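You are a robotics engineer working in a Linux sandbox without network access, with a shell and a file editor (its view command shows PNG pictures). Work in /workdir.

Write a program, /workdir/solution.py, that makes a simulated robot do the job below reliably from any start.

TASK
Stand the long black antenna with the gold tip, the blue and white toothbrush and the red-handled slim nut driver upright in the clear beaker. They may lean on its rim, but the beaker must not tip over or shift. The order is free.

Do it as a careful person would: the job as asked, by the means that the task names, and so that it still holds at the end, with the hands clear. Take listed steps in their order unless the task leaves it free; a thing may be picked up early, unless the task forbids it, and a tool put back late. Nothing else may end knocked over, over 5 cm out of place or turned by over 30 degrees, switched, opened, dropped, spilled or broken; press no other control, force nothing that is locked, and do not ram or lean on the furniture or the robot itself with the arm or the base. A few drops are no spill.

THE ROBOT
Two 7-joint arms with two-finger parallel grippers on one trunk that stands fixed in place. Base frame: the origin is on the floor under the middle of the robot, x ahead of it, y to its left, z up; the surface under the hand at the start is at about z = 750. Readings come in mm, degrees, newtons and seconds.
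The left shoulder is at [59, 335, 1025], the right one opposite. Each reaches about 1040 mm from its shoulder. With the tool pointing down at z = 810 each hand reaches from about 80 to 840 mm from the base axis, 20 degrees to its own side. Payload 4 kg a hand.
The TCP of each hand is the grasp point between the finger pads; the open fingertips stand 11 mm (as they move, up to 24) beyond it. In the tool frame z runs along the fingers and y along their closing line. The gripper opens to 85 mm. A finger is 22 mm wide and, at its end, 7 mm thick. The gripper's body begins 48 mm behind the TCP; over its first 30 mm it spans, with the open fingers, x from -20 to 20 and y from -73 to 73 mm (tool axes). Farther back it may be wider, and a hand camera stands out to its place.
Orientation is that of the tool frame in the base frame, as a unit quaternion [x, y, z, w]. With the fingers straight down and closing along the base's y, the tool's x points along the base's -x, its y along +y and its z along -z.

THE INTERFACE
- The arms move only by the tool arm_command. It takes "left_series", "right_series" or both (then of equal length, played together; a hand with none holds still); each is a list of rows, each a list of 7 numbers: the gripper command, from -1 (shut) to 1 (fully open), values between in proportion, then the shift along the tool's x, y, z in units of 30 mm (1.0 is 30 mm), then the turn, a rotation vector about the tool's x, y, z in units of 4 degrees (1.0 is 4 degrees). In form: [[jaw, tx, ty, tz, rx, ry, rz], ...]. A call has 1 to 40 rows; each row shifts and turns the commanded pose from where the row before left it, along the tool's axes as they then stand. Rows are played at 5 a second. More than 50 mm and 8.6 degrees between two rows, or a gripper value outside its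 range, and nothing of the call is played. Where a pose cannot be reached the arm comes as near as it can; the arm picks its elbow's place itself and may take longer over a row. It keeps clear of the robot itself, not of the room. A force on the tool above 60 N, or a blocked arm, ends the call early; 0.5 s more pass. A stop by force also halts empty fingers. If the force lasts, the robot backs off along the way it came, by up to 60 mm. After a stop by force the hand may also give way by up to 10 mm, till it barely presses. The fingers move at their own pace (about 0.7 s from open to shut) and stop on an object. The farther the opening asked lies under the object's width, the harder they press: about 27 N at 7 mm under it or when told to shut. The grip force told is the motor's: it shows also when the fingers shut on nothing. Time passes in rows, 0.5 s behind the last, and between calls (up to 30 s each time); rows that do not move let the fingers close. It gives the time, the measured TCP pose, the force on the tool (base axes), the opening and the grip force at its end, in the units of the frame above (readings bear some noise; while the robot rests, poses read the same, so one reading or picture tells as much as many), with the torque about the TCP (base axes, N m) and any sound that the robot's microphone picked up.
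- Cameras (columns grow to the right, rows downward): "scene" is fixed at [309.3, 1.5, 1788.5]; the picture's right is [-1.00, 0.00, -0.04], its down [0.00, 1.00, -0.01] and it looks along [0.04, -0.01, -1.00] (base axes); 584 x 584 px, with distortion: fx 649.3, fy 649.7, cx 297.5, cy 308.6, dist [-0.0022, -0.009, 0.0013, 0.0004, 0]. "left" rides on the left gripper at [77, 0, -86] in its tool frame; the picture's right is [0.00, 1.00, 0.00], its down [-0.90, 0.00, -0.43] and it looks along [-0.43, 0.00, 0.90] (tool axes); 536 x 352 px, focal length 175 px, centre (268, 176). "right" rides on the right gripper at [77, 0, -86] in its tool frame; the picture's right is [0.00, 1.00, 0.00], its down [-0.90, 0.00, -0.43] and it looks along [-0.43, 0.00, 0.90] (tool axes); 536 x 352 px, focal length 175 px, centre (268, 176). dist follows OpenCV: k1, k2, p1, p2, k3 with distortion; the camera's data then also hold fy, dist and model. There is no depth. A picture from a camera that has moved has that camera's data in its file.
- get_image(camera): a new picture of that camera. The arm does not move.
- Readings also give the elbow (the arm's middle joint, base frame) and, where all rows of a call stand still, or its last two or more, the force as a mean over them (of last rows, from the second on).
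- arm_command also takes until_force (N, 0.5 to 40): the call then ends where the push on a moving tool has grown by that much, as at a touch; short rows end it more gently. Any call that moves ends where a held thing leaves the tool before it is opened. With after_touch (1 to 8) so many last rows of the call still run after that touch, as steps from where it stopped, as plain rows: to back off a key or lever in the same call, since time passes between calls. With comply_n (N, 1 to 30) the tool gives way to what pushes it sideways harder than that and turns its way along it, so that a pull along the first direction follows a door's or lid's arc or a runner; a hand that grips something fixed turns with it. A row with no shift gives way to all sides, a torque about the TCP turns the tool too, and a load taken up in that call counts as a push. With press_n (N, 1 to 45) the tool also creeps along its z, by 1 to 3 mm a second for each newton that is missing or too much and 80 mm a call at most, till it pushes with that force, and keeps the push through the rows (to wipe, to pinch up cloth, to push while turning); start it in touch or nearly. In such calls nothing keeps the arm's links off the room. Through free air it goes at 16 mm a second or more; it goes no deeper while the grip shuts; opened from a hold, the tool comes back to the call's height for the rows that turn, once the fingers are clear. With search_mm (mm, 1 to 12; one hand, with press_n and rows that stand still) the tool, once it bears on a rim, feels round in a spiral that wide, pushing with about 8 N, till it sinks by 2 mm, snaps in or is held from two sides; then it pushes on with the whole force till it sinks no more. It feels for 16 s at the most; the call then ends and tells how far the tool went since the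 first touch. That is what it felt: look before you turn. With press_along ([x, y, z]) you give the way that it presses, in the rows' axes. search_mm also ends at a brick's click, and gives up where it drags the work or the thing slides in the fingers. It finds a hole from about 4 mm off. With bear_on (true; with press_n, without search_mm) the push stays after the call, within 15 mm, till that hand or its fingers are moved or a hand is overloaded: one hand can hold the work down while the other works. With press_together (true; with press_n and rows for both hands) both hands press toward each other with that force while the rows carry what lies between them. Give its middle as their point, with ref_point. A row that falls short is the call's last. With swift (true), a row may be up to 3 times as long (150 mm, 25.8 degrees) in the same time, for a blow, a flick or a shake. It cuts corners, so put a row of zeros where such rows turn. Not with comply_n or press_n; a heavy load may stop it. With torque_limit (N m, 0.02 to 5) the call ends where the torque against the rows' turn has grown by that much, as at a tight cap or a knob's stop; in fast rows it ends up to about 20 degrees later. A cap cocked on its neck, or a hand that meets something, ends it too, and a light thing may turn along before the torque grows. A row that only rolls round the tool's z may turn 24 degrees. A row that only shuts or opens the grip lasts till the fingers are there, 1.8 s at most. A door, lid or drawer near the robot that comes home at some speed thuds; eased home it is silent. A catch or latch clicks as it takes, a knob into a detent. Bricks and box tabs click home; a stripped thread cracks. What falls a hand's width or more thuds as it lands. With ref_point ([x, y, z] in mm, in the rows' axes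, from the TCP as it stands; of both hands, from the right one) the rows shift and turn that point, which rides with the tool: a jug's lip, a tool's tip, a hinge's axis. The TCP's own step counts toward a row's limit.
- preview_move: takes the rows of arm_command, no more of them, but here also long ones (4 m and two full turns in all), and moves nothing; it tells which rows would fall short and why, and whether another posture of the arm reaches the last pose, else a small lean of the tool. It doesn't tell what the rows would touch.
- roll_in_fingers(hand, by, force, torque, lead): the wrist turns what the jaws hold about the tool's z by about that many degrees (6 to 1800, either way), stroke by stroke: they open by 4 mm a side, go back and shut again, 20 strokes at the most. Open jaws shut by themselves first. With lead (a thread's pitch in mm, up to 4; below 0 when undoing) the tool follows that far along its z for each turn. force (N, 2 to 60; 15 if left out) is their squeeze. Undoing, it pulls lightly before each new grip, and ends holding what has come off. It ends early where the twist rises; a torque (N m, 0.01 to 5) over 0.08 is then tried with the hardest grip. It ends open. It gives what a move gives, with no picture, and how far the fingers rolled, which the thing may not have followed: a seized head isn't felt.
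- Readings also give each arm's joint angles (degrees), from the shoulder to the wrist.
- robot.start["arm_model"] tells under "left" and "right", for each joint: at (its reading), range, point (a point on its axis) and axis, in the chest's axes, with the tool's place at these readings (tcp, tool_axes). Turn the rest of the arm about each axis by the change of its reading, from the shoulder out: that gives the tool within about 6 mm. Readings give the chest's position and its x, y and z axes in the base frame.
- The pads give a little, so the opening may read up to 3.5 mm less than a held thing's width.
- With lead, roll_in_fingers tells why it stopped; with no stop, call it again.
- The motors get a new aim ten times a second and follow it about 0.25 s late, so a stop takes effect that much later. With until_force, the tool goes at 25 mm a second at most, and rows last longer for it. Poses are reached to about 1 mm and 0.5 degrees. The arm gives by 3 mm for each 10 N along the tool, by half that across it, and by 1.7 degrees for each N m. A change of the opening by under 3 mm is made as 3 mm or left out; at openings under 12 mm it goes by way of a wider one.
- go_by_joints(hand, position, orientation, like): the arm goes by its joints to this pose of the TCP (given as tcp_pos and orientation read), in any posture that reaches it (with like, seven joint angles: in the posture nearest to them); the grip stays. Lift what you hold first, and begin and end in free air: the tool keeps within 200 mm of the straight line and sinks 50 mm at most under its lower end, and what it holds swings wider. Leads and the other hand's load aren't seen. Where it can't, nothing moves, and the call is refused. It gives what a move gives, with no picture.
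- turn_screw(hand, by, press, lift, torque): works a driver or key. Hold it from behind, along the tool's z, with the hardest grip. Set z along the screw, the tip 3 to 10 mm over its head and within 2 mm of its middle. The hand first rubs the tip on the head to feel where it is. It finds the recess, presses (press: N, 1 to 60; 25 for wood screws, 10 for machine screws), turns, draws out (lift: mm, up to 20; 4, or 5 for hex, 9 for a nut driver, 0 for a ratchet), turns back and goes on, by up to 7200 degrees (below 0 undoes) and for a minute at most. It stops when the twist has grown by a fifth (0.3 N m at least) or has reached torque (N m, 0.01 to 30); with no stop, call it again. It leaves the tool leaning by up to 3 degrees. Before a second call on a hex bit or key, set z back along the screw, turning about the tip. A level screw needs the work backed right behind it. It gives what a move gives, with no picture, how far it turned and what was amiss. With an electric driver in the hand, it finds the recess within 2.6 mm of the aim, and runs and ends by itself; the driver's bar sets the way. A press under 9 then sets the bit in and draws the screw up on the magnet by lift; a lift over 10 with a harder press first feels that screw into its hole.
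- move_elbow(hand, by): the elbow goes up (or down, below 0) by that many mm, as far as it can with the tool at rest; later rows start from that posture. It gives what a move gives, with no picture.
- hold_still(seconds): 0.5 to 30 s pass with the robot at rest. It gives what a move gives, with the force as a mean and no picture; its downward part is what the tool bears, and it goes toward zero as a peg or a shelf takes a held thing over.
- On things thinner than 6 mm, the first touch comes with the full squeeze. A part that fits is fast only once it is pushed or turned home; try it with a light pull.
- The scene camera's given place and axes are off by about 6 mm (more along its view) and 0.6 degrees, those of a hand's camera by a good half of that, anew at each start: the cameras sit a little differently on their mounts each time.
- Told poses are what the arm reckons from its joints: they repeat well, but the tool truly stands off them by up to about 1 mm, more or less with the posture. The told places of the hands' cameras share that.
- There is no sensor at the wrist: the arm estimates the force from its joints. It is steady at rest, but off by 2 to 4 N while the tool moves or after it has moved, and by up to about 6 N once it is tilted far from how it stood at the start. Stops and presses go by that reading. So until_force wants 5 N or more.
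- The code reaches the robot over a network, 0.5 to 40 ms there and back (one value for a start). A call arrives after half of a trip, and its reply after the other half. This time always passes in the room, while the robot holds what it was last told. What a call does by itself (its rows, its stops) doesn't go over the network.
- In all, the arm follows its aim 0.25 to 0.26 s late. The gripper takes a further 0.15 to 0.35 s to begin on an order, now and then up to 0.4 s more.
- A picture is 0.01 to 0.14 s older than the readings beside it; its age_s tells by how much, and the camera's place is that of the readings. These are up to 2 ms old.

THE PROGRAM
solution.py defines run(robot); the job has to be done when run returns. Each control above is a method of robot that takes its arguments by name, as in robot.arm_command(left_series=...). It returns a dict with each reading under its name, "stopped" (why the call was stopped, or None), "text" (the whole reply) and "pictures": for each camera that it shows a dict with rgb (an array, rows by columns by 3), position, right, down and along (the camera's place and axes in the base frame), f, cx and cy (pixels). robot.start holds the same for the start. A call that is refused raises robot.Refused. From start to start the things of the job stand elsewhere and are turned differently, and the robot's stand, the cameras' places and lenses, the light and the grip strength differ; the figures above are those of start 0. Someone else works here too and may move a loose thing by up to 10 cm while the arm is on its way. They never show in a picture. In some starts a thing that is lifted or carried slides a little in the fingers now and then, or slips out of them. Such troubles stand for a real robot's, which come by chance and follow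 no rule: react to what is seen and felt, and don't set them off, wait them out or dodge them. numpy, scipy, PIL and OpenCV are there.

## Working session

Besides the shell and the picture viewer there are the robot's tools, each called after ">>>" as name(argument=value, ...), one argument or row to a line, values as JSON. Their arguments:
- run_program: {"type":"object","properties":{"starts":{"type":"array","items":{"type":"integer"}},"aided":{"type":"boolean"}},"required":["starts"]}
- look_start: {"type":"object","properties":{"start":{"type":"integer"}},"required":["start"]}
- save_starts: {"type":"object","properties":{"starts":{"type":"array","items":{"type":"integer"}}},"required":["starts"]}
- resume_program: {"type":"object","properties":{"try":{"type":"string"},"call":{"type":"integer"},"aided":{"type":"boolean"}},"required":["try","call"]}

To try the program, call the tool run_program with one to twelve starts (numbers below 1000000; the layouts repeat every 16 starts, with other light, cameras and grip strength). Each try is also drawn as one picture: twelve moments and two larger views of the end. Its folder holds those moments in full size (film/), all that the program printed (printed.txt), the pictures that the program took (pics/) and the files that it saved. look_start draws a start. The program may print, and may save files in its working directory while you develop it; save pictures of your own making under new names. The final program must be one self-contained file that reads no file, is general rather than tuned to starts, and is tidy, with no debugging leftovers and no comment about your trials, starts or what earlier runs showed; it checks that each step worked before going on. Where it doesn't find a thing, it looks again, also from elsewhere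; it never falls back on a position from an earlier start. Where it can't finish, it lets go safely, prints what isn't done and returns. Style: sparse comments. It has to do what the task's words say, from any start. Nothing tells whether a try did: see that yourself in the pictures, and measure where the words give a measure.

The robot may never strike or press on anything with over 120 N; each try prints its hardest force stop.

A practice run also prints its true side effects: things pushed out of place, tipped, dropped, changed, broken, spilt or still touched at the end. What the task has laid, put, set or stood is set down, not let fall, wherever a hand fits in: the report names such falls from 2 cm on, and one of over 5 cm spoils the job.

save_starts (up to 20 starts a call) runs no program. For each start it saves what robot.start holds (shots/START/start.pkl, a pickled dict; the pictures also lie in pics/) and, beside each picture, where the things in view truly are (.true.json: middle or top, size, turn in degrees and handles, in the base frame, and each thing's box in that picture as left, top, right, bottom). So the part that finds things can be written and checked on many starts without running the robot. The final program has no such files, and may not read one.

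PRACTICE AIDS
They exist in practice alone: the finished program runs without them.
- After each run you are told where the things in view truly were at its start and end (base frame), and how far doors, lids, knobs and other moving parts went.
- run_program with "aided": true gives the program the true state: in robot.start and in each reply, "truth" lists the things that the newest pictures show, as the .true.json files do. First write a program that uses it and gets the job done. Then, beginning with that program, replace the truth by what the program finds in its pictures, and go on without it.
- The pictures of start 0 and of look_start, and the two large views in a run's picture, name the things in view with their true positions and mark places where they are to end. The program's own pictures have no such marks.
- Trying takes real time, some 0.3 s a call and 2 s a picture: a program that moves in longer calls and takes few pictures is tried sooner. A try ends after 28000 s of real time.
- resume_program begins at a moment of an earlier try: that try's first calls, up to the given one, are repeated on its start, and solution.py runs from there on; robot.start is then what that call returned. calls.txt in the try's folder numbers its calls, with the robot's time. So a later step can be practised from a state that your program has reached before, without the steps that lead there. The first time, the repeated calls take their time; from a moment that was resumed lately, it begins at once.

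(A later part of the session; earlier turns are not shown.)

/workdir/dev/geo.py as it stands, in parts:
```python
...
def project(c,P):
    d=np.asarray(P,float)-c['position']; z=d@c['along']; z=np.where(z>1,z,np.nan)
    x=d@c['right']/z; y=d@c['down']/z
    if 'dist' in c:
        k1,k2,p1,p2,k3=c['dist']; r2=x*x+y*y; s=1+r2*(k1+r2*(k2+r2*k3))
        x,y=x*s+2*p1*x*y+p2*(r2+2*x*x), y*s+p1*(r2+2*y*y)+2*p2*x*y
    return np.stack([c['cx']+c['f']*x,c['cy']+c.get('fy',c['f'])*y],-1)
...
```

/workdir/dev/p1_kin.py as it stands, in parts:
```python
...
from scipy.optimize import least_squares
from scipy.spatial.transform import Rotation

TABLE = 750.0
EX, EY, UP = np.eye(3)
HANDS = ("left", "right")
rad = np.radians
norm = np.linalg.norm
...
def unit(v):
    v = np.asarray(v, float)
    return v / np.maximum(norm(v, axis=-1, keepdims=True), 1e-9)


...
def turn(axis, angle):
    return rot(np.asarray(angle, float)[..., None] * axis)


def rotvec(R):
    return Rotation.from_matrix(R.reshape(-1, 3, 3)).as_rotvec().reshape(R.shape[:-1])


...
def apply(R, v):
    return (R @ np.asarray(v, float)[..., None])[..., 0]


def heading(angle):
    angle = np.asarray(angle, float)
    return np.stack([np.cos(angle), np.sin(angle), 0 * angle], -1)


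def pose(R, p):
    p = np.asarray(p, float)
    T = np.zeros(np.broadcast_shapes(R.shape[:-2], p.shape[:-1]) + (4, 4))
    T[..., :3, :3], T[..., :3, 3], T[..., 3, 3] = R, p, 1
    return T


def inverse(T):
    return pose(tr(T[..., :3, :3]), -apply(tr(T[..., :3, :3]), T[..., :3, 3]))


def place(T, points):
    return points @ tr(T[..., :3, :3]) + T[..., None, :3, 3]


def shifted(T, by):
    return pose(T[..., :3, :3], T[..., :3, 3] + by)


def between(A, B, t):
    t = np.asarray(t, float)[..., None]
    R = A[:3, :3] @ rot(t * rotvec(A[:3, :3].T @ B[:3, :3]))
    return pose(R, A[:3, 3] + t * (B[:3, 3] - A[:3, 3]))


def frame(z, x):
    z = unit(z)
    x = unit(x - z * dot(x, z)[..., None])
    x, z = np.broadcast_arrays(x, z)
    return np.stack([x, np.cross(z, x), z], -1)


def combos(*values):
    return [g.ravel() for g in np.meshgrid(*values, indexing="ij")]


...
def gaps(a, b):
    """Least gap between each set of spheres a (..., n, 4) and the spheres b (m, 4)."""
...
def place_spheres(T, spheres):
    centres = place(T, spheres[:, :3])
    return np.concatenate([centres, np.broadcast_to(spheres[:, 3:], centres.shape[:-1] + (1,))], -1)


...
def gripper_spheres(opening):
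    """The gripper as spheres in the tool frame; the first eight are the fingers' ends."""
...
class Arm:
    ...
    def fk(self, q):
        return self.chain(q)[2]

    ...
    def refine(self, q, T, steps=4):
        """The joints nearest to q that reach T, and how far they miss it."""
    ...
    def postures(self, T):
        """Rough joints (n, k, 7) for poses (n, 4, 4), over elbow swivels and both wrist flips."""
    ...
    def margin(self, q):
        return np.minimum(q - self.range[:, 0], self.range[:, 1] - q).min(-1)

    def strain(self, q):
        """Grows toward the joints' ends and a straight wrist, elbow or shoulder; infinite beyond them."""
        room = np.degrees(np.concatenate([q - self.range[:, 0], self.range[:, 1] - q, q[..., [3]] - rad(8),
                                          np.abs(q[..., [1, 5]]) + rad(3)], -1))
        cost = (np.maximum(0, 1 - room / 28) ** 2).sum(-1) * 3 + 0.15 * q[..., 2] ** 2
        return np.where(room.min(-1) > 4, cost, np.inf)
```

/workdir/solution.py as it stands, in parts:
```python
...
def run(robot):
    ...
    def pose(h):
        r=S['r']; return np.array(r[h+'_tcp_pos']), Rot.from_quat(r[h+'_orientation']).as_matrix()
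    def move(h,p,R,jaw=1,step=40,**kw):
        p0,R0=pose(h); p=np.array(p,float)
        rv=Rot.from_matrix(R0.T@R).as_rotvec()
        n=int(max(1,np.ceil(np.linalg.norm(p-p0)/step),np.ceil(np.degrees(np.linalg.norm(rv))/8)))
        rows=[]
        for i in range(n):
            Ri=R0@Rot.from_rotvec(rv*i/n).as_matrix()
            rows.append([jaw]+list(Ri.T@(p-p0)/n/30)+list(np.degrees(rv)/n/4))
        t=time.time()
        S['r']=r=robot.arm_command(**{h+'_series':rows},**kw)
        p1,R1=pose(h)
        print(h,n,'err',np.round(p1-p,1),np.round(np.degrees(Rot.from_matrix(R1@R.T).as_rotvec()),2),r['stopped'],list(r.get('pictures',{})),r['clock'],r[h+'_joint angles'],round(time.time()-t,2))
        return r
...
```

```bash
cd /workdir; sed -i 's/^from scipy.spatial.transform import Rotation/from scipy.sparse.csgraph import dijkstra\nfrom scipy.spatial.transform import Rotation/' dev/p1_kin.py
cat > dev/p4_motion.py <<'EOF'


# ---------------------------------------------------------------- moving

class Trouble(Exception):
    pass


class Body:
    """The two arms: readings, straight moves and free moves round obstacles."""

    CRUISE = TABLE + 80
    MAST = np.array([(-50, 0, z, 60) for z in range(800, 1700, 60)], float)

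    def __init__(self, robot):
        self.robot, self.reading = robot, robot.start
        self.arms = {h: Arm(robot.start, h) for h in HANDS}
        self.opening = {h: 85.0 for h in HANDS}
        self.load = {h: np.zeros((0, 4)) for h in HANDS}
        self.rng = np.random.default_rng(1)

    def tool(self, hand):
        R = Rotation.from_quat(self.reading[hand + "_orientation"]).as_matrix()
        return pose(R, self.reading[hand + "_tcp_pos"])

    def joints(self, hand):
        return rad(self.reading[hand + "_joint angles"])

    def width(self, hand):
        return self.reading[hand + "_grip_width"]

    def hand_spheres(self, hand):
        return np.vstack([gripper_spheres(np.clip(self.width(hand), 0, 85)), self.load[hand]])

    def spheres(self, hand, q=None):
        return np.vstack(self.arms[hand].spheres(self.joints(hand) if q is None else q, self.hand_spheres(hand)))

    def play(self, hand, poses, openings=None, **options):
        rows, last = [], self.tool(hand)
        if openings is None:
            openings = [self.opening[hand]] * len(poses)
        for T, opening in zip(poses, openings):
            step = inverse(last) @ T
            rows.append([float(v) for v in (opening / 42.5 - 1, *step[:3, 3] / 30,
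                                            *np.degrees(rotvec(step[:3, :3])) / 4)])
            last = T
        self.reading = self.robot.arm_command(**{hand + "_series": rows}, **options)
        self.opening[hand] = openings[-1]
        return self.reading["stopped"]

    def line(self, hand, goal, step=20.0, swing=5.0, about=(0, 0, 0), **options):
        """Straight move of the tool's point `about`, eased at both ends; tells why it stopped early, if it did."""
        pivot = pose(np.eye(3), about)
        A, B = self.tool(hand) @ pivot, goal @ pivot
        angle = np.degrees(norm(rotvec(A[:3, :3].T @ B[:3, :3])))
        n = int(np.clip(np.ceil(1.3 * max(norm(B[:3, 3] - A[:3, 3]) / step, angle / swing)), 1, 38))
        t = np.arange(1, n + 1) / n
        t = 0.5 * t + 0.5 * (3 - 2 * t) * t * t
        return self.play(hand, list(between(A, B, t) @ inverse(pivot)) + [goal], **options)

    def miss(self, hand, goal):
        error = inverse(self.tool(hand)) @ goal
        return norm(error[:3, 3]) + 100 * norm(rotvec(error[:3, :3]))

    def grip(self, hand, *openings):
        self.play(hand, [self.tool(hand)] * len(openings), openings)

    def rest(self, seconds):
        self.reading = self.robot.hold_still(seconds=seconds)

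    def room(self, hand, q, things, other, hand_spheres, floor=CRUISE):
        """Clearance in mm, beyond the safety margins, of postures q."""
        arm = self.arms[hand]
        links, tool = arm.spheres(q, hand_spheres)
        both = np.concatenate([links, tool], -2)
        x, y, z, r = np.moveaxis(both, -1, 0)
        low = np.concatenate([np.full(links.shape[-2], self.CRUISE), np.full(len(hand_spheres), floor)])
        bounds = np.minimum.reduce([z - r - low - np.clip(-y - 600, 0, 150), x - r + 200, 1050 - x, 900 - np.abs(y)])
        column = np.array([(*arm.point[0, :2], z, 55) for z in range(780, 1060, 50)])
        own = norm(tool[..., None, :3] - links[..., None, :5, :3], axis=-1) - tool[..., None, 3] - 58
        return np.minimum.reduce([bounds.min(-1), gaps(both, np.vstack([other, self.MAST])) - 30, gaps(both, things),
                                  gaps(both[..., 10:, :], column) - 25, own.min((-1, -2)) - 25])

    def other(self, hand, q=None):
        name = HANDS[1 - HANDS.index(hand)]
        column = [(*self.arms[name].point[0, :2], z, 55) for z in range(780, 1060, 50)]
        return np.vstack([self.spheres(name, q), column])

    def route(self, hand, goal, things):
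        """Joint waypoints to the goal, through a random roadmap where the direct way is barred."""
        arm, start = self.arms[hand], self.joints(hand)
        other, shape = self.other(hand), self.hand_spheres(hand)
        ends = self.room(hand, np.array([start, goal]), things, other, shape)
        weight = np.array([1.5, 1.5, 1.2, 1.2, 0.8, 0.8, 0.5])

        def free(a, b):
            q = np.linspace(a, b, int(norm((b - a) * weight) / 0.03) + 3)
            near = np.stack([norm((q - end) * weight, axis=1) for end in (start, goal)], 1)
            need = np.minimum(12, (np.minimum(ends, 12) - 1 + 60 * near).min(1))
            return all((self.room(hand, q[k::4], things, other, shape) >= need[k::4]).all()
                       for k in (2, 0, 1, 3) if k < len(q))

        if free(start, goal):
            return [goal]
        for spread in (0.2, 0.45, 0.8):
            t = np.clip(self.rng.uniform(-0.15, 1.15, (500, 1)), 0, 1)
            nodes = start + t * (goal - start) + self.rng.normal(0, spread, (500, 7)) * self.rng.uniform(0.3, 1, (500, 1))
            nodes = nodes[arm.margin(nodes) > rad(5)]
            nodes = nodes[self.room(hand, nodes, things, other, shape) > 20][:150]
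            nodes = np.vstack([start, goal, nodes])
            tips = arm.fk(nodes)[:, :3, 3]
            cost = norm((nodes[:, None] - nodes) * weight, axis=-1) + norm(tips[:, None] - tips, axis=-1) / 300 + 0.1
            checked = set()
            for _ in range(250):
                length, before = dijkstra(cost, indices=0, return_predecessors=True)
                if not np.isfinite(length[1]):
                    break
                path = [1]
                while path[0] != 0:
                    path.insert(0, before[path[0]])
                for a, b in zip(path, path[1:]):
                    if (a, b) not in checked and not free(nodes[a], nodes[b]):
                        cost[a, b] = cost[b, a] = 0
                        cost[[a, b]] *= 1.01
                        break
                    checked.add((a, b))
                else:
                    return list(nodes[path[1:]])
        raise Trouble(f"no free way for the {hand} arm")

    def travel(self, hand, goal, things, keep_on=lambda: True):
        arm = self.arms[hand]
        for waypoint in self.route(hand, goal, things):
            start = self.joints(hand)
            legs = int(np.ceil(np.abs((waypoint - start) * [1.3, 1.3, 1.3, 1.3, 1, 1, 0.6]).max() / rad(40) + 1e-6))
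            for q in np.linspace(start, waypoint, legs + 1)[1:]:
                T = arm.fk(q)
                try:
                    self.reading = self.robot.go_by_joints(
                        hand=hand, position=T[:3, 3].tolist(), like=np.degrees(q).tolist(),
                        orientation=Rotation.from_matrix(T[:3, :3]).as_quat().tolist())
                except self.robot.Refused as why:
                    raise Trouble(f"the {hand} arm's move was refused: {why}")
                if self.reading["stopped"] or self.miss(hand, T) > 15:
                    raise Trouble(f"the {hand} arm stopped on its way: {self.reading['stopped']}")
                if not keep_on():
                    return
EOF
cat > dev/exp2.py <<'EOF'

import pickle
def run(robot):
    np.set_printoptions(precision=1,suppress=True,linewidth=150)
    B=Body(robot)
    g0=robot.go_by_joints
    def gj(**k):
        r=g0(**k); print('  gj',np.array(r[k['hand']+'_joint angles'])-k['like'],np.array(r[k['hand']+'_tcp_pos'])-k['position'],r['clock']); return r
    robot.go_by_joints=gj
    TR={t['name']:t for t in robot.start['truth']}
    shots=[]
    def snap(c,tag):
        r=robot.get_image(camera=c); shots.append((c,r['pictures'][c]))
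        print(tag,[(t['name'],t['centre'],t['yaw'],t['tilt'],t['foot_top_z']) for t in r['truth'] if t['name'] in ('beaker',name)])
    bc=np.array(TR['beaker']['centre'][:2]+[TABLE])
    things=np.array([(*(bc+[0,0,40]),50)])
    def best(h,Ts):
        A=B.arms[h]; Q=A.postures(Ts); c=A.strain(Q)+0.1*norm(Q-B.joints(h),axis=-1)
        for k in np.argsort(c,axis=None)[:300]:
            i,j=np.unravel_index(k,c.shape); q,e=A.refine(Q[i,j],Ts[i])
            if e<.1 and B.room(h,q,things,B.other(h),B.hand_spheres(h))>0: print('cost',c[i,j],np.degrees(q)); return i,q
    az,ro=combos(rad([90,110,130]),rad(np.arange(0,360,30)))
    z=-unit(heading(az)+UP*.6); R=frame(z,UP)@turn(UP,ro)
    Ts=pose(R,bc+[0,0,70]-z*260-apply(R,[77,0,-86]))
    i,q=best('left',Ts); B.travel('left',q,things)
    h='right'
    for name,L,hh,s,phi,rb,r,off in (('nut driver',155,8.7,112,-100,4,10,0),('toothbrush',190,4.5,112,140,13,6,0),('long antenna',206,4.5,110,20,14,4.5,0)):
        t=TR[name]; yaw=rad(t['yaw']); c=np.array(t['centre'][:2]+[TABLE+hh]); e=heading(yaw)
        if name=='long antenna':
            e=-e; yaw+=np.pi; Ti=pose(turn(UP,yaw),c-e*103-np.cross(UP,e)*17); gp=place(Ti,np.array([[s,2.2,0]]))[0]; tg=heading(yaw+rad(6))
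        else: Ti=pose(turn(UP,yaw),c-e*L/2); gp=c+e*(s-L/2); tg=e
        a=rad(25); R=frame(-UP*np.cos(a)-tg*np.sin(a),-tg)
        p=gp-R@[-6,0,21]; p[2]=TABLE+1.5+24.4*np.cos(a)+11*np.sin(a); G=pose(R,p)
        B.grip(h,35)
        i,q=best(h,shifted(G,UP*95)[None]); B.travel(h,q,things); snap(h,'pre')
        B.line(h,shifted(G,UP*4)); print('err',B.tool(h)[:3,3]-p-UP*4); B.rest(1); print('err',B.tool(h)[:3,3]-p-UP*4)
        print(B.line(h,shifted(G,-UP*6),step=1,until_force=5),B.tool(h)[:3,3]-p,B.reading[h+'_force'])
        B.line(h,G); print(B.tool(h)[:3,3]-p,B.reading[h+'_force']); snap(h,'at')
        B.grip(h,0); print('width',B.width(h),B.reading[h+'_finger_force'],B.tool(h)[:3,3]-p,B.reading[h+'_force']); snap(h,'shut')
        hold=inverse(B.tool(h))@Ti
        B.line(h,shifted(G,UP*95)); snap(h,'lifted'); print('width',B.width(h))
        B.load[h]=place_spheres(hold,np.array([(x,0,0,10) for x in range(5,L,15)],float))
        u=heading(rad(phi)); lean=np.arctan2(31.5-r-rb-1.5,66)
        ax=UP*np.cos(lean)+u*np.sin(lean); ro=rad(np.arange(0,360,15))
        Rf=frame(ax,u)[:,[2,0,1]]@turn(EX,ro)
        F=pose(Rf,bc+u*rb+UP*5); 
        pv=pose(turn(np.cross(UP,u),-lean*.6)@Rf,bc+u*rb+UP*5)
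        i,q=best(h,shifted(pv,UP*95)@inverse(hold)); B.travel(h,q,things); snap(h,'over'); snap('left','over')
        B.line(h,shifted(pv[i],UP*10)@inverse(hold),step=10); snap('left','in')
        B.line(h,F[i]@inverse(hold),step=3,swing=1.5,about=hold[:3,3]); snap(h,'lean'); snap('left','lean')
        w=B.width(h); B.grip(h,w+5,w+10,w+15,w+20,w+25); snap('left','open'); B.load[h]=np.zeros((0,4))
        T=B.tool(h); B.line(h,shifted(T,-T[:3,2]*60),step=8); snap('left','back')
        B.rest(10); snap('left','10s')
        B.line(h,shifted(B.tool(h),UP*80))
        things=np.vstack([things,place_spheres(F[i],np.array([(x,0,0,25) for x in range(5,L,15)],float))])
    B.rest(30); snap('left','end'); snap(h,'end')
    pickle.dump(shots,open('shots.pkl','wb'))
EOF
cat dev/p1_kin.py dev/p4_motion.py dev/exp2.py > solution.py
```

```text
(no output)
```

>>> run_program(
  starts=[2],
  aided=true,
)

```text
start 2: the program crashed; ended at 11 s after 5 calls; force stops 0; side effects: none; picture: runs/004_start2/film.png
truly, at the start (base frame, mm): toothbrush middle [402.0, 83.0, 758.0], turned 76.0 degrees; beaker middle [429.0, -93.0, 785.0], turned 153.0 degrees; nut driver middle [592.0, 25.0, 759.0], turned 64.0 degrees; long antenna middle [454.0, 268.0, 755.0], turned -161.0 degrees; front right bare motor middle [612.0, -284.0, 771.0], turned to -0.0 degrees (shut 0.0, open 360.0); third head strap link middle [670.0, -90.0, 762.0], turned to -0.0 degrees (shut -60.0, open 60.0); second head strap link middle [683.0, -119.0, 762.0], turned to -0.0 degrees (shut -60.0, open 60.0); fourth head strap link middle [691.0, -64.0, 762.0], turned to -0.0 degrees (shut -60.0, open 60.0)
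truly, at the end (base frame, mm): toothbrush middle [402.0, 83.0, 758.0], turned 76.0 degrees; beaker middle [429.0, -93.0, 785.0], turned 153.0 degrees; nut driver middle [592.0, 25.0, 759.0], turned 64.0 degrees; long antenna middle [454.0, 268.0, 755.0], turned -161.0 degrees; third head strap link middle [670.0, -90.0, 762.0], turned to -0.0 degrees (shut -60.0, open 60.0); fourth head strap link middle [691.0, -64.0, 762.0], turned to -0.0 degrees (shut -60.0, open 60.0); second head strap link middle [683.0, -119.0, 762.0], turned to -0.0 degrees (shut -60.0, open 60.0); fifth head strap link middle [726.0, -57.0, 762.0], turned to -0.0 degrees (shut -60.0, open 60.0); spiral cable wrap middle [708.0, -102.0, 756.0], turned 112.0 degrees; first head strap link middle [709.0, -134.0, 762.0], turned to -0.0 degrees (shut -60.0, open 60.0); front right bare motor middle [612.0, -284.0, 771.0], turned to -0.0 degrees (shut 0.0, open 360.0)
truly, parts that move: front right bare motor turns from 0 (shut) to 360 (open) degrees: -0 at the start, -0 to -0 on the way, -0 at the end; third head strap link turns from -60 (shut) to 60 (open) degrees: -0 at the start, -0 to -0 on the way, -0 at the end; second head strap link turns from -60 (shut) to 60 (open) degrees: -0 at the start, -0 to -0 on the way, -0 at the end; fourth head strap link turns from -60 (shut) to 60 (open) degrees: -0 at the start, -0 to -0 on the way, -0 at the end; fifth head strap link turns from -60 (shut) to 60 (open) degrees: -0 at the start, -0 to -0 on the way, -0 at the end; eighth head strap link turns from -60 (shut) to 60 (open) degrees: -0 at the start, -0 to -0 on the way, -0 at the end; first head strap link turns from -60 (shut) to 60 (open) degrees: -0 at the start, -0 to -0 on the way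, -0 at the end; rear right bare motor turns from 0 (shut) to 360 (open) degrees: -0 at the start, -0 to -0 on the way, -0 at the end
cost 0.3503647046782525 [-13.5  31.5 -28.5 117.5 110.6 -47.1 135.8]
  gj [ 0.5 -0.4  1.  -0.1 -0.7 -0.3  0.5] [-0.3 -0.5 -0.3] 2.5
  gj [ 0.6 -0.2  0.7 -0.2 -0.4 -0.   0. ] [ 0.2 -0.3  0.3] 5.0
  gj [ 0.9 -0.5  1.4  0.   0.2 -0.9 -0.5] [-0.1  0.   0. ] 7.5
  gj [-0.4 -0.1 -0.6  0.2  0.   0.4  0.3] [-0.6  0.5  0.3] 9.9
Traceback (most recent call last):
  File "solution.py", line 394, in run
    i,q=best(h,shifted(G,UP*95)[None]); B.travel(h,q,things); snap(h,'pre')
    ^^^
TypeError: cannot unpack non-iterable NoneType object
```

```bash
cd /workdir; cat > /tmp/t.py <<'EOF'
import pickle,sys,time
exec(open('/workdir/dev/p1_kin.py').read());exec(open('/workdir/dev/p4_motion.py').read())
np.set_printoptions(precision=1,suppress=True,linewidth=150)
class R: start=pickle.load(open('/workdir/shots/2/start.pkl','rb'))
B=Body(R); h='right'; A=B.arms[h]
tg=heading(rad(64))
for a in rad([0,12,25]):
  for side in (1,-1):
    G=pose(frame(-UP*np.cos(a)-tg*np.sin(a),-tg*side),[610,60,875])
    Q=A.postures(G[None])[0]; c=A.strain(Q); k=np.argmin(c); print(np.degrees(a),side,c[k],np.degrees(Q[k]),B.room(h,Q[k],[],np.zeros((0,4)),gripper_spheres(35)))
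EOF
python3 /tmp/t.py
```

```text
0.0 1 0.012798127848535224 [  40.5   61.    16.7   38.4  -14.7   81.9 -146.1] 18.02084871233751
0.0 -1 3.4244483529108203e-32 [35.8 60.4 -0.  38.4  0.  81.2 28.2] 21.235083665174557
12.000000000000002 1 inf [  38.4   78.2   75.1    0.6  -69.2  112.4 -152.1] 5.518701051242488
12.000000000000002 -1 inf [ 38.4  78.2  75.1   0.6 -69.2 112.4  27.9] 5.51571660617833
25.0 1 inf [  40.5   80.6   75.     0.6  -63.2  121.8 -151.7] -2.8325183352878867
25.0 -1 inf [ 40.5  80.6  75.    0.6 -63.2 121.8  28.3] -2.8391702943507653
```

```bash
cd /workdir; python3 - <<'EOF'
s=open('dev/exp2.py').read()
s=s.replace("    i,q=best('left',Ts); B.travel('left',q,things)\n","    Tobs=Ts; home=B.joints('left')*0+rad([-60,20,0,90,0,70,100])\n")
s=s.replace("        B.grip(h,35)\n","        B.grip(h,35); B.travel('left',home,things)\n")
s=s.replace("B.travel(h,q,things); snap(h,'over');","B.travel(h,q,things); B.travel('left',best('left',Tobs)[1],things); snap(h,'over');")
s=s.replace("    robot.go_by_joints=gj\n","")
s=s.replace("rad([90,110,130])","rad([50,70,90,110,130])")
open('dev/exp2.py','w').write(s)
EOF
cat dev/p1_kin.py dev/p4_motion.py dev/exp2.py > solution.py
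```

```text
(no output)
```

>>> run_program(
  starts=[0],
  aided=true,
)

```text
start 0: the program ran to its end; ended at 213 s after 111 calls; force stops 0; side effects: none; picture: runs/005_start0/film.png
truly, at the start (base frame, mm): toothbrush middle [336.0, 83.0, 758.0], turned -79.0 degrees; beaker middle [333.0, -63.0, 785.0], turned 81.0 degrees; nut driver middle [517.0, -124.0, 759.0], turned -83.0 degrees; long antenna middle [619.0, 91.0, 755.0], turned 97.0 degrees; front right bare motor middle [612.0, -284.0, 771.0], turned to -0.0 degrees (shut 0.0, open 360.0); second head strap link middle [683.0, -119.0, 762.0], turned to -0.0 degrees (shut -60.0, open 60.0); third head strap link middle [670.0, -90.0, 762.0], turned to -0.0 degrees (shut -60.0, open 60.0); first head strap link middle [709.0, -134.0, 762.0], turned to -0.0 degrees (shut -60.0, open 60.0); fourth head strap link middle [691.0, -64.0, 762.0], turned to -0.0 degrees (shut -60.0, open 60.0); spiral cable wrap middle [708.0, -102.0, 756.0], turned 112.0 degrees; sponge middle [340.0, -380.0, 766.0]; rear right bare motor middle [754.0, -238.0, 771.0], turned to -0.0 degrees (shut 0.0, open 360.0); bare quadcopter middle [715.0, -338.0, 780.0], turned -162.0 degrees; fifth head strap link middle [726.0, -57.0, 762.0], turned to -0.0 degrees (shut -60.0, open 60.0); front left bare motor middle [663.0, -442.0, 771.0], turned to 0.0 degrees (shut 0.0, open 360.0); sixth head strap link middle [758.0, -62.0, 762.0], turned to -0.0 degrees (shut -60.0, open 60.0)
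truly, at the end (base frame, mm): toothbrush middle [357.0, -39.0, 833.0], turned 36.0 degrees; beaker middle [334.0, -61.0, 785.0], turned 80.0 degrees; nut driver middle [354.0, -74.0, 830.0], turned -20.0 degrees; long antenna middle [377.0, -35.0, 850.0], turned -149.0 degrees; third head strap link middle [670.0, -90.0, 762.0], turned to -0.0 degrees (shut -60.0, open 60.0); fourth head strap link middle [691.0, -64.0, 762.0], turned to -0.0 degrees (shut -60.0, open 60.0); second head strap link middle [683.0, -119.0, 762.0], turned to -0.0 degrees (shut -60.0, open 60.0); fifth head strap link middle [726.0, -57.0, 762.0], turned to -0.0 degrees (shut -60.0, open 60.0); spiral cable wrap middle [708.0, -102.0, 756.0], turned 112.0 degrees; first head strap link middle [709.0, -134.0, 762.0], turned to -0.0 degrees (shut -60.0, open 60.0); sixth head strap link middle [758.0, -62.0, 762.0], turned to -0.0 degrees (shut -60.0, open 60.0); dish cloth middle [399.0, 520.0, 751.0], its own corners [[534.0, 681.0, 751.0], [240.0, 654.0, 752.0], [262.0, 361.0, 751.0], [560.0, 383.0, 752.0]], 100% lying open; sponge middle [340.0, -380.0, 766.0]; seventh head strap link middle [788.0, -52.0, 761.0], turned to -0.0 degrees (shut -60.0, open 60.0)
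truly, parts that move: front right bare motor turns from 0 (shut) to 360 (open) degrees: -0 at the start, -0 to -0 on the way, -0 at the end; second head strap link turns from -60 (shut) to 60 (open) degrees: -0 at the start, -0 to -0 on the way, -0 at the end; third head strap link turns from -60 (shut) to 60 (open) degrees: -0 at the start, -0 to -0 on the way, -0 at the end; first head strap link turns from -60 (shut) to 60 (open) degrees: -0 at the start, -0 to -0 on the way, -0 at the end; fourth head strap link turns from -60 (shut) to 60 (open) degrees: -0 at the start, -0 to -0 on the way, -0 at the end; rear right bare motor turns from 0 (shut) to 360 (open) degrees: -0 at the start, -0 to -0 on the way, -0 at the end; fifth head strap link turns from -60 (shut) to 60 (open) degrees: -0 at the start, -0 to -0 on the way, -0 at the end; front left bare motor turns from 0 (shut) to 360 (open) degrees: 0 at the start, 0 to 0 on the way, 0 at the end
0])]
back [('toothbrush', [344.0, -33.0, 834.0], 57.0, 93, [750.0, 919.0]), ('beaker', [334.0, -62.0, 785.0], 81.0, 0, [750.0, 820.0])]
10s [('toothbrush', [344.0, -33.0, 834.0], 57.0, 93, [750.0, 919.0]), ('beaker', [334.0, -62.0, 785.0], 81.0, 0, [750.0, 820.0])]
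cost 0.24119114950053283 [ 25.9  55.4  -0.1  55.2 -26.7  66.   87.3]
pre [('beaker', [334.0, -62.0, 785.0], 81.0, 0, [750.0, 820.0]), ('long antenna', [619.0, 91.0, 755.0], 97.0, 0, [748.0, 761.0])]
err [0.6 0.  0. ]
err [0.7 0.  0.3]
None [ 0.1  0.2 -2.5] [1.2, -1.3, 5.5]
[ 0.2  0.3 -2.5] [2.3, 0.2, 2.8]
at [('beaker', [334.0, -62.0, 785.0], 81.0, 0, [750.0, 820.0]), ('long antenna', [619.0, 91.0, 755.0], 97.0, 0, [748.0, 761.0])]
width 7.2 27.2 [-0.1 -0.1 -1.7] [0.2, -0.6, 4.2]
shut [('beaker', [334.0, -62.0, 785.0], 81.0, 0, [750.0, 820.0]), ('long antenna', [617.0, 90.0, 755.0], 95.0, 1, [748.0, 762.0])]
lifted [('beaker', [334.0, -62.0, 785.0], 81.0, 0, [750.0, 820.0]), ('long antenna', [617.0, 90.0, 849.0], 95.0, 1, [843.0, 856.0])]
width 7.2
cost 0.20704130977635463 [80.4 42.  -0.  96.1 47.1 90.3 44. ]
cost 0.14256234733302728 [  2.   50.1   0.2  95.4 -42.9  83.   93.4]
over [('beaker', [334.0, -62.0, 785.0], 81.0, 0, [750.0, 820.0]), ('long antenna', [363.0, -44.0, 952.0], 150.0, 88, [849.0, 1056.0])]
over [('beaker', [334.0, -62.0, 785.0], 81.0, 0, [750.0, 820.0]), ('long antenna', [363.0, -44.0, 952.0], 150.0, 88, [849.0, 1056.0])]
in [('beaker', [334.0, -61.0, 785.0], 81.0, 0, [750.0, 820.0]), ('long antenna', [363.0, -44.0, 868.0], 150.0, 88, [764.0, 971.0])]
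lean [('beaker', [335.0, -61.0, 786.0], 80.0, 2, [749.0, 823.0]), ('long antenna', [372.0, -41.0, 855.0], -172.0, 85, [750.0, 960.0])]
lean [('beaker', [335.0, -61.0, 786.0], 80.0, 2, [749.0, 823.0]), ('long antenna', [372.0, -41.0, 855.0], -172.0, 85, [750.0, 960.0])]
open [('beaker', [339.0, -57.0, 789.0], 80.0, 9, [747.0, 831.0]), ('long antenna', [380.0, -34.0, 854.0], -157.0, 85, [748.0, 959.0])]
back [('beaker', [334.0, -61.0, 785.0], 80.0, 0, [750.0, 820.0]), ('long antenna', [377.0, -35.0, 850.0], -149.0, 89, [745.0, 956.0])]
10s [('beaker', [334.0, -61.0, 785.0], 80.0, 0, [750.0, 820.0]), ('long antenna', [377.0, -35.0, 850.0], -149.0, 89, [745.0, 956.0])]
end [('beaker', [334.0, -61.0, 785.0], 80.0, 0, [750.0, 820.0]), ('long antenna', [377.0, -35.0, 850.0], -149.0, 89, [745.0, 956.0])]
end [('beaker', [334.0, -61.0, 785.0], 80.0, 0, [750.0, 820.0]), ('long antenna', [377.0, -35.0, 850.0], -149.0, 89, [745.0, 956.0])]
```

```bash
cd /workdir; head -46 runs/005_start0/printed.txt | sed "s/\.0//g;s/'//g" | cut -c1-150; python3 -c "
import pickle,numpy as np,cv2,sys
sys.path.insert(0,'dev');from geo import *
s=pickle.load(open('runs/005_start0/shots.pkl','rb'))
L=[p for c,p in s if c=='left']
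def cr(p):
    u,v=project(p,np.array([333,-63,830.])).astype(int)
    im=cv2.copyMakeBorder(p['rgb'],100,100,100,100,0)[v+100-85:v+100+85,u+100-85:u+100+85]
    return cv2.resize(im,None,fx=1.6,fy=1.6,interpolation=cv2.INTER_CUBIC)
cv2.imwrite('pics/a.png',np.vstack([np.hstack([cr(L[6*r+i]) for i in (1,2,3,5)]) for r in range(3)])[...,::-1])
"
```

```text
cost 0.1673771531891197 [-10.7  38.6 -23.8  95.8 -14.   48.3  98.1]
pre [(beaker, [333, -63, 785], 81, 0, [750, 820]), (nut driver, [517, -124, 759], -83, 0, [750, 767])]
err [-0.2  1.1  0. ]
err [-0.1  1.   0.3]
stopped in row 14 (right hand): the force on the tool changed by as much as was asked; the commanded pose now lies on the rows line, as far along as t
[ 0.1 -0.5 -0.2] [1.5, -0.9, 1]
at [(beaker, [333, -63, 785], 81, 0, [750, 820]), (nut driver, [517, -124, 759], -83, 0, [750, 767])]
width 6 25.7 [-0.2 -0.3 -0.2] [2.5, -0.8, 1.6]
shut [(beaker, [333, -63, 785], 81, 0, [750, 820]), (nut driver, [517, -124, 759], -83, 0, [750, 767])]
lifted [(beaker, [333, -63, 785], 81, 0, [750, 820]), (nut driver, [517, -124, 854], -83, 0, [845, 863])]
width 6
cost 0.23509560904717636 [ -0.4  40.8   0.2 107.3 -50.5  88.3 -21.7]
cost 0.14313752002020796 [  2.   50.1   0.2  95.4 -42.9  83.   93.4]
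over [(beaker, [333, -63, 785], 81, 0, [750, 820]), (nut driver, [331, -74, 927], -99, 94, [848, 1005])]
over [(beaker, [333, -63, 785], 81, 0, [750, 820]), (nut driver, [331, -74, 927], -99, 94, [848, 1005])]
in [(beaker, [333, -63, 785], 81, 0, [750, 820]), (nut driver, [331, -75, 841], -99, 94, [763, 919])]
lean [(beaker, [333, -63, 785], 81, 0, [750, 820]), (nut driver, [330, -85, 832], -100, 100, [753, 910])]
lean [(beaker, [333, -63, 785], 81, 0, [750, 820]), (nut driver, [330, -85, 832], -100, 100, [753, 910])]
open [(beaker, [333, -63, 785], 81, 0, [750, 820]), (nut driver, [327, -86, 831], -98, 97, [753, 910])]
back [(beaker, [333, -63, 785], 81, 0, [750, 820]), (nut driver, [327, -86, 831], -98, 97, [753, 910])]
10s [(beaker, [333, -63, 785], 81, 0, [750, 820]), (nut driver, [327, -86, 831], -98, 97, [753, 910])]
cost 0.2351102793332721 [ 40.6  28.6  -0.2 111.4 -40.8  33.9  93.3]
pre [(toothbrush, [336, 83, 758], -79, 0, [750, 767]), (beaker, [333, -63, 785], 81, 0, [750, 820])]
err [-0.3 -0.  -0.1]
err [-0.3  0.1  0. ]
stopped in row 11 (right hand): the force on the tool changed by as much as was asked; the commanded pose now lies on the rows line, as far along as t
[-0.4 -0.4 -0.7] [1.1, 0.1, 0.8]
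at [(toothbrush, [336, 83, 758], -79, 0, [750, 767]), (beaker, [333, -63, 785], 81, 0, [750, 820])]
width 10 26.9 [-0.4 -0.4 -0.7] [1.2, 0, 0.9]
shut [(toothbrush, [336, 83, 758], -79, 0, [750, 767]), (beaker, [333, -63, 785], 81, 0, [750, 820])]
lifted [(toothbrush, [336, 83, 854], -79, 0, [846, 863]), (beaker, [333, -63, 785], 81, 0, [750, 820])]
width 10
cost 0.23918045681177197 [  5.   35.2   0.2 109.  -50.6  82.6 -29.6]
cost 0.14463512434066797 [ -9.8  52.2 -18.9  94.8 -32.7  75.3  83.4]
over [(toothbrush, [321, -54, 945], 139, 86, [850, 1040]), (beaker, [333, -63, 785], 81, 0, [750, 820])]
over [(toothbrush, [321, -54, 945], 139, 86, [850, 1040]), (beaker, [333, -63, 785], 81, 0, [750, 820])]
in [(toothbrush, [318, -57, 881], 110, 85, [786, 976]), (beaker, [333, -63, 785], 81, 0, [750, 820])]
lean [(toothbrush, [344, -33, 834], 57, 93, [750, 919]), (beaker, [334, -62, 785], 81, 0, [750, 820])]
lean [(toothbrush, [344, -33, 834], 57, 93, [750, 919]), (beaker, [334, -62, 785], 81, 0, [750, 820])]
open [(toothbrush, [344, -33, 834], 57, 93, [750, 919]), (beaker, [334, -62, 785], 81, 0, [750, 820])]
back [(toothbrush, [344, -33, 834], 57, 93, [750, 919]), (beaker, [334, -62, 785], 81, 0, [750, 820])]
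10s [(toothbrush, [344, -33, 834], 57, 93, [750, 919]), (beaker, [334, -62, 785], 81, 0, [750, 820])]
cost 0.24119114950053283 [ 25.9  55.4  -0.1  55.2 -26.7  66.   87.3]
pre [(beaker, [334, -62, 785], 81, 0, [750, 820]), (long antenna, [619, 91, 755], 97, 0, [748, 761])]
err [0.6 0.  0. ]
err [0.7 0.  0.3]
```

View /workdir/pics/a.png

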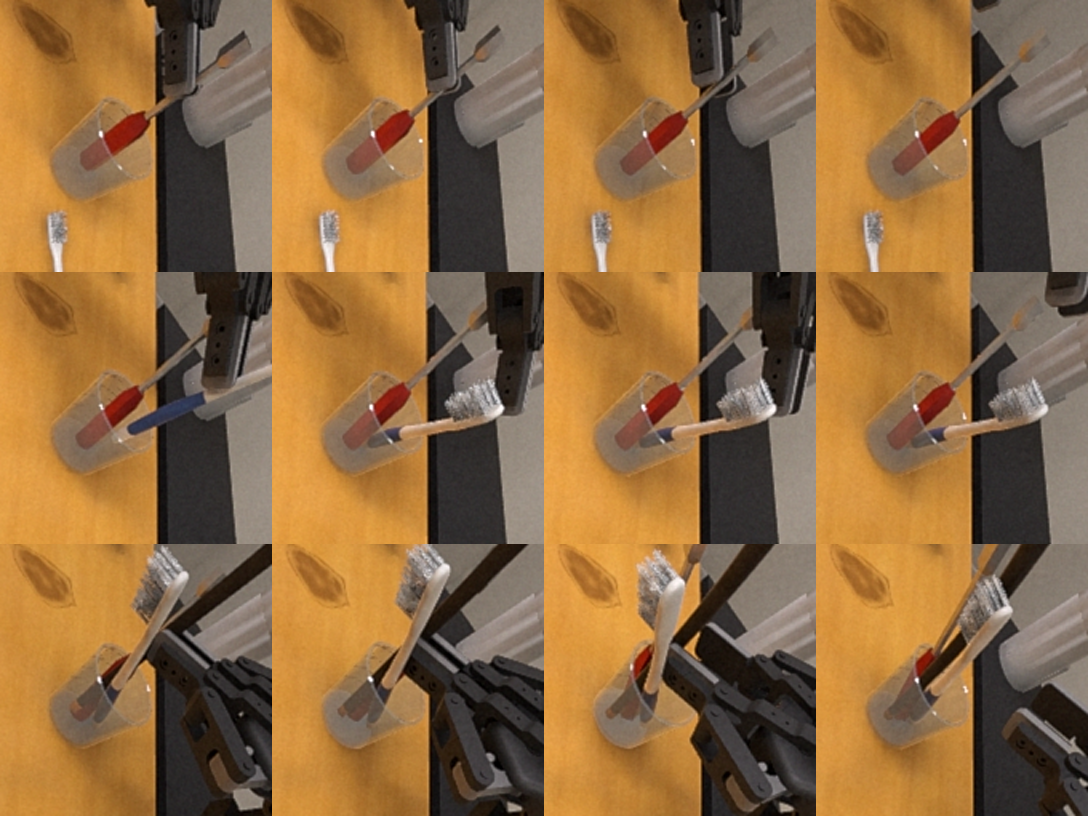

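```bash
cd /workdir; sed -n 52,66p runs/005_start0/calls.txt | tr '\n' ';'; grep -m1 stopped runs/005_start0/printed.txt;grep stopped runs/005_start0/printed.txt | tail -1 | cut -c190-; python3 -c "
import pickle,numpy as np,cv2,sys
sys.path.insert(0,'dev');from geo import *
s=pickle.load(open('runs/005_start0/shots.pkl','rb'))
R=[p for c,p in s if c=='right']
def cr(p):
    return cv2.resize(p['rgb'][40:280,188:348],None,fx=1.3,fy=1.3,interpolation=cv2.INTER_CUBIC)
L=[p for c,p in s if c=='left']
top=np.vstack([np.hstack([cr(R[6*r+i]) for i in (1,2,3,4,5)]) for r in range(1,2)])
bot=np.hstack([cv2.resize(L[i]['rgb'][0:200,200:460],None,fx=2,fy=2) for i in (6,7)])
cv2.imwrite('pics/a.png',np.vstack([top,bot])[...,::-1])
print([p['position'] for p in R[6:12]])
"
```

```text
52 83.2 s get_image;53 87.1 s go_by_joints;54 91.1 s go_by_joints;55 93.5 s go_by_joints;56 95.0 s go_by_joints;57 96.3 s go_by_joints;58 96.3 s get_image;59 96.4 s get_image;60 99.5 s arm_command;61 99.5 s get_image;62 101.8 s arm_command;63 101.9 s get_image;64 101.9 s get_image;65 104.1 s arm_command;66 104.1 s get_image;stopped in row 14 (right hand): the force on the tool changed by as much as was asked; the commanded pose now lies on the row's line, as far along as the tool got [ 0.3 -0.2 -2.5] [0.6, 0.6, 1.5]
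9, 2.3]
[array([333. ,  96.4, 984.1]), array([333. ,  96.1, 888.2]), array([333. ,  96.1, 888.1]), array([333.5,  96.2, 984. ]), array([ 395.8, -159.7,  941.1]), array([ 375.7, -149.1,  877.5])]
```

View /workdir/pics/a.png

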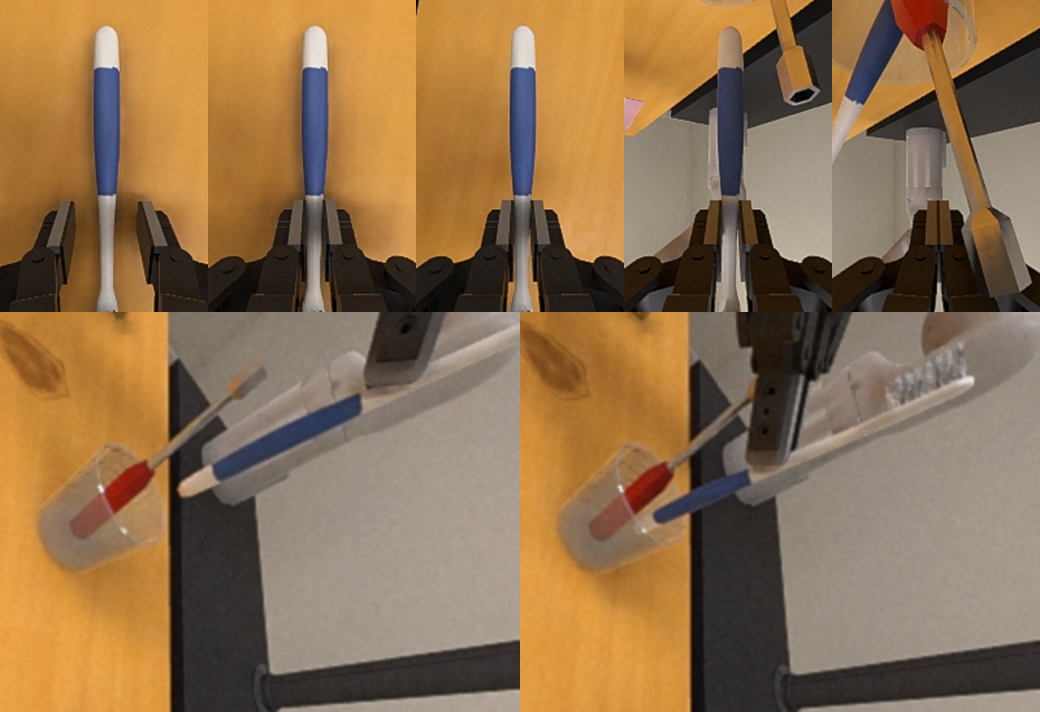

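```bash
cd /workdir; cat > /tmp/t.py <<'EOF'
import pickle,sys
sys.path.insert(0,'/workdir/dev');from geo import *
exec(open('/workdir/dev/p1_kin.py').read())
rows=[]
for s,h in ((0,'left'),(2,'right'),(4,'left')):
    d=pickle.load(open(f'/workdir/shots/{s}/start.pkl','rb'));c=d['pictures'][h]
    T=pose(Rotation.from_quat(d[h+'_orientation']).as_matrix(),d[h+'_tcp_pos'])
    print(np.round(inverse(T)@pose(np.array([c['right'],c['down'],c['along']]).T,c['position']),3)[:3].tolist())
    k=5;x0,y0=165,195
    im=cv2.resize((255*(c['rgb'][y0:y0+70,x0:x0+206]/255.)**.7).astype('uint8'),None,fx=k,fy=k,interpolation=cv2.INTER_CUBIC)
    for sg in (1,-1):
        P=np.array([[11,49.6,-15],[11,49.6,11.2],[11,42.6,11.2],[-11,42.6,11.2],[-11,42.6,-15]])*[1,sg,1]
        uv=(project(c,place(T,P))-[x0,y0])*k
        cv2.polylines(im,[uv.astype(np.int32)],False,(0,255,0),1)
    rows.append(im)
cv2.imwrite('/workdir/pics/a.png',np.vstack(rows)[...,::-1])
EOF
python3 /tmp/t.py
```

```text
[[-0.0, -0.903, -0.429, 76.526], [1.0, -0.0, 0.0, -0.653], [-0.0, -0.429, 0.903, -86.653]]
[[0.001, -0.903, -0.429, 76.9], [1.0, 0.001, -0.0, -0.054], [0.001, -0.429, 0.903, -85.9]]
[[-0.002, -0.903, -0.43, 76.627], [1.0, -0.002, 0.0, 0.4], [-0.001, -0.43, 0.903, -86.653]]
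```

View /workdir/pics/a.png

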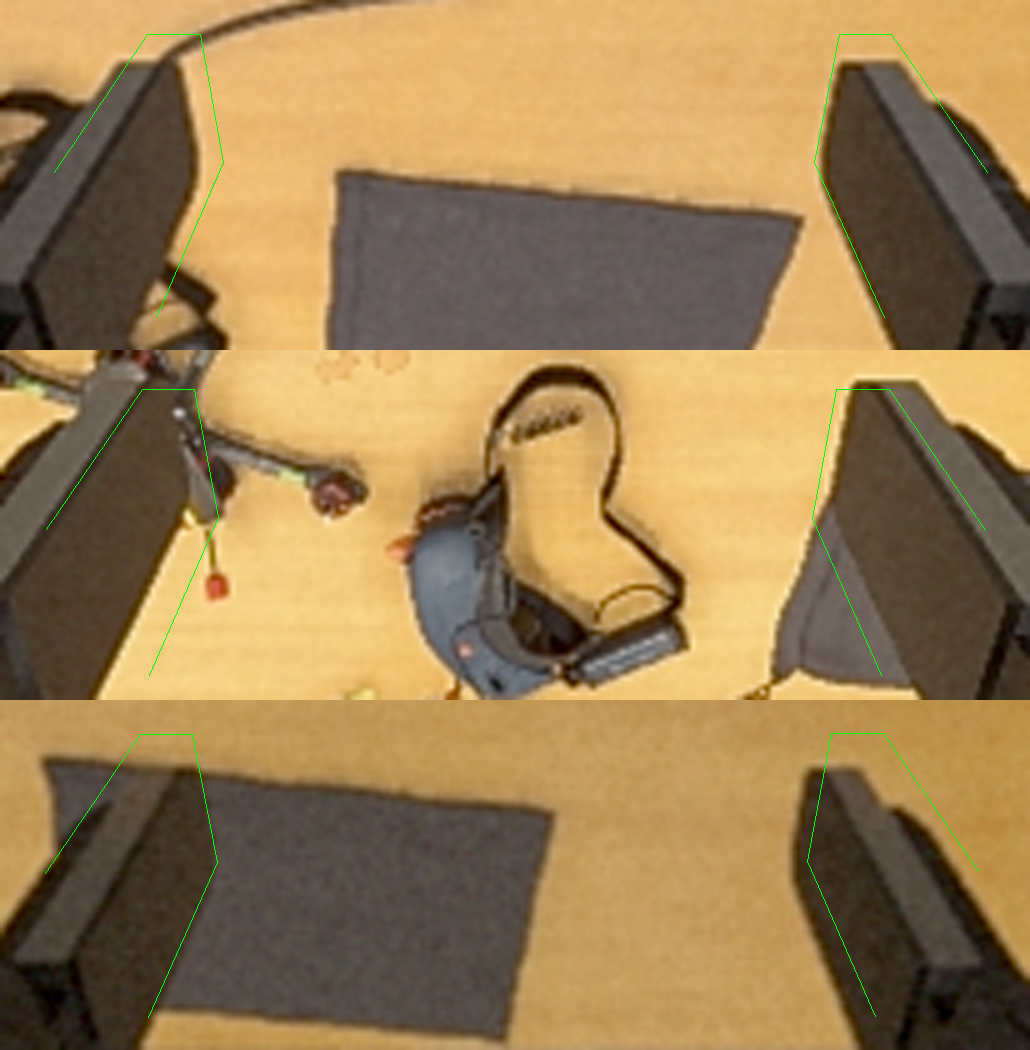

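```bash
cd /workdir; python3 - <<'EOF'
s=open('dev/p4_motion.py').read()
s=s.replace('''    def route(self, hand, goal, things):''','''    def choose(self, hand, paths, cost, things, shape, other, extra=None, since=None, tries=600):
        """The cheapest of the paths (n, m, 4, 4), each begun in free air: (cost, index, joints along it) or None."""
        if not len(paths):
            return None
        arm = self.arms[hand]
        since = self.joints(hand) if since is None else since
        Q = np.stack([arm.postures(paths[:, k]) for k in (0, -1)], 2)
        total = arm.strain(Q).max(-1) + cost[:, None] + 0.12 * norm(Q[:, :, 0] - since, axis=-1)
        total += np.maximum(0, np.abs(Q[:, :, 1] - Q[:, :, 0]).max(-1) - 0.6) * 4
        order = np.argsort(total, axis=None)[:tries]
        order = order[np.isfinite(total.flat[order])]
        best = None
        for chunk in np.array_split(order, len(order) // 60 + 1):
            if not len(chunk) or (best and best[0] <= total.flat[chunk[0]]):
                break
            i, j = np.unravel_index(chunk, total.shape)
            q, track, score = Q[i, j, 0], [], total[i, j]
            for k in range(paths.shape[1]):
                q, error = arm.refine(q, paths[i, k])
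                room = self.room(hand, q, things if k == 0 else things[:0], other, shape, self.CRUISE if k == 0 else 0)
                score = np.where((error < 0.2) & (room > 2) & (arm.margin(q) > rad(4)), score, np.inf)
                track.append(q)
            if extra:
                score = score + extra(i, q)
            k = np.argmin(score)
            if np.isfinite(score[k]) and (not best or score[k] < best[0]):
                best = score[k], i[k], np.array(track)[:, k]
        return best

    def route(self, hand, goal, things):''')
s=s.replace("low = np.concatenate([np.full(links.shape[-2], self.CRUISE), np.full(len(hand_spheres), floor)])","low = np.concatenate([np.full(links.shape[-2], max(floor, TABLE + 35)), np.full(len(hand_spheres), floor)])")
open('dev/p4_motion.py','w').write(s)
EOF
cat > dev/exp3.py <<'EOF'

import pickle
def run(robot):
    B=Body(robot)
    TR={t['name']:t for t in robot.start['truth']}
    shots=[]
    bc=np.array(TR['beaker']['centre'][:2]+[TABLE])
    things=np.array([(*(bc+[0,0,40]),50)])
    def look(h,target,az,el,dist,ro,tag):
        az,ro=combos(rad(az),rad(ro))
        z=-(heading(az)*np.cos(rad(el))+UP*np.sin(rad(el))); R=frame(z,heading(az))@turn(UP,ro)
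        Ts=pose(R,target-apply(R,[77,0,-86]+dist*unit([-.12,0,1])))
        b=B.choose(h,Ts[:,None],np.zeros(len(Ts)),things,B.hand_spheres(h),B.other(h))
        if b is None: return
        try: B.travel(h,b[2][0],things)
        except Trouble as e: print(e); return
        r=robot.get_image(camera=h)
        shots.append(dict(cam=h,tag=tag,pic=r['pictures'][h],reading={k:v for k,v in B.reading.items() if k not in('pictures','truth','text')},truth=[t for t in r['truth'] if t['name'] in ('beaker','nut driver','toothbrush','long antenna')]))
    allr=np.arange(0,360,20)
    for h in HANDS:
        sg=B.arms[h].side; o=HANDS[1-HANDS.index(h)]
        B.travel(o,rad([-60,20,0,90,0,70,100 ]) if o=='left' else rad([-60,20,0,90,0,70,100]),things)
        for ro in (0,180,90): look(h,bc+UP*50,[180],90,200,[ro-20,ro,ro+20],'beaker')
        for az in (sg*60,sg*120,180): look(h,bc+UP*50,[az-15,az,az+15],50,230,allr,'beaker')
        for n in ('nut driver','toothbrush','long antenna'):
            if n in TR and (sg>0)==(TR[n]['centre'][1]>50):
                look(h,np.array(TR[n]['centre']),[TR[n]['yaw']],90,215,[90,270],n)
    pickle.dump(shots,open('shots.pkl','wb')); print(len(shots))
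EOF
cat dev/p1_kin.py dev/p4_motion.py dev/exp3.py > solution.py
```

```text
(no output)
```

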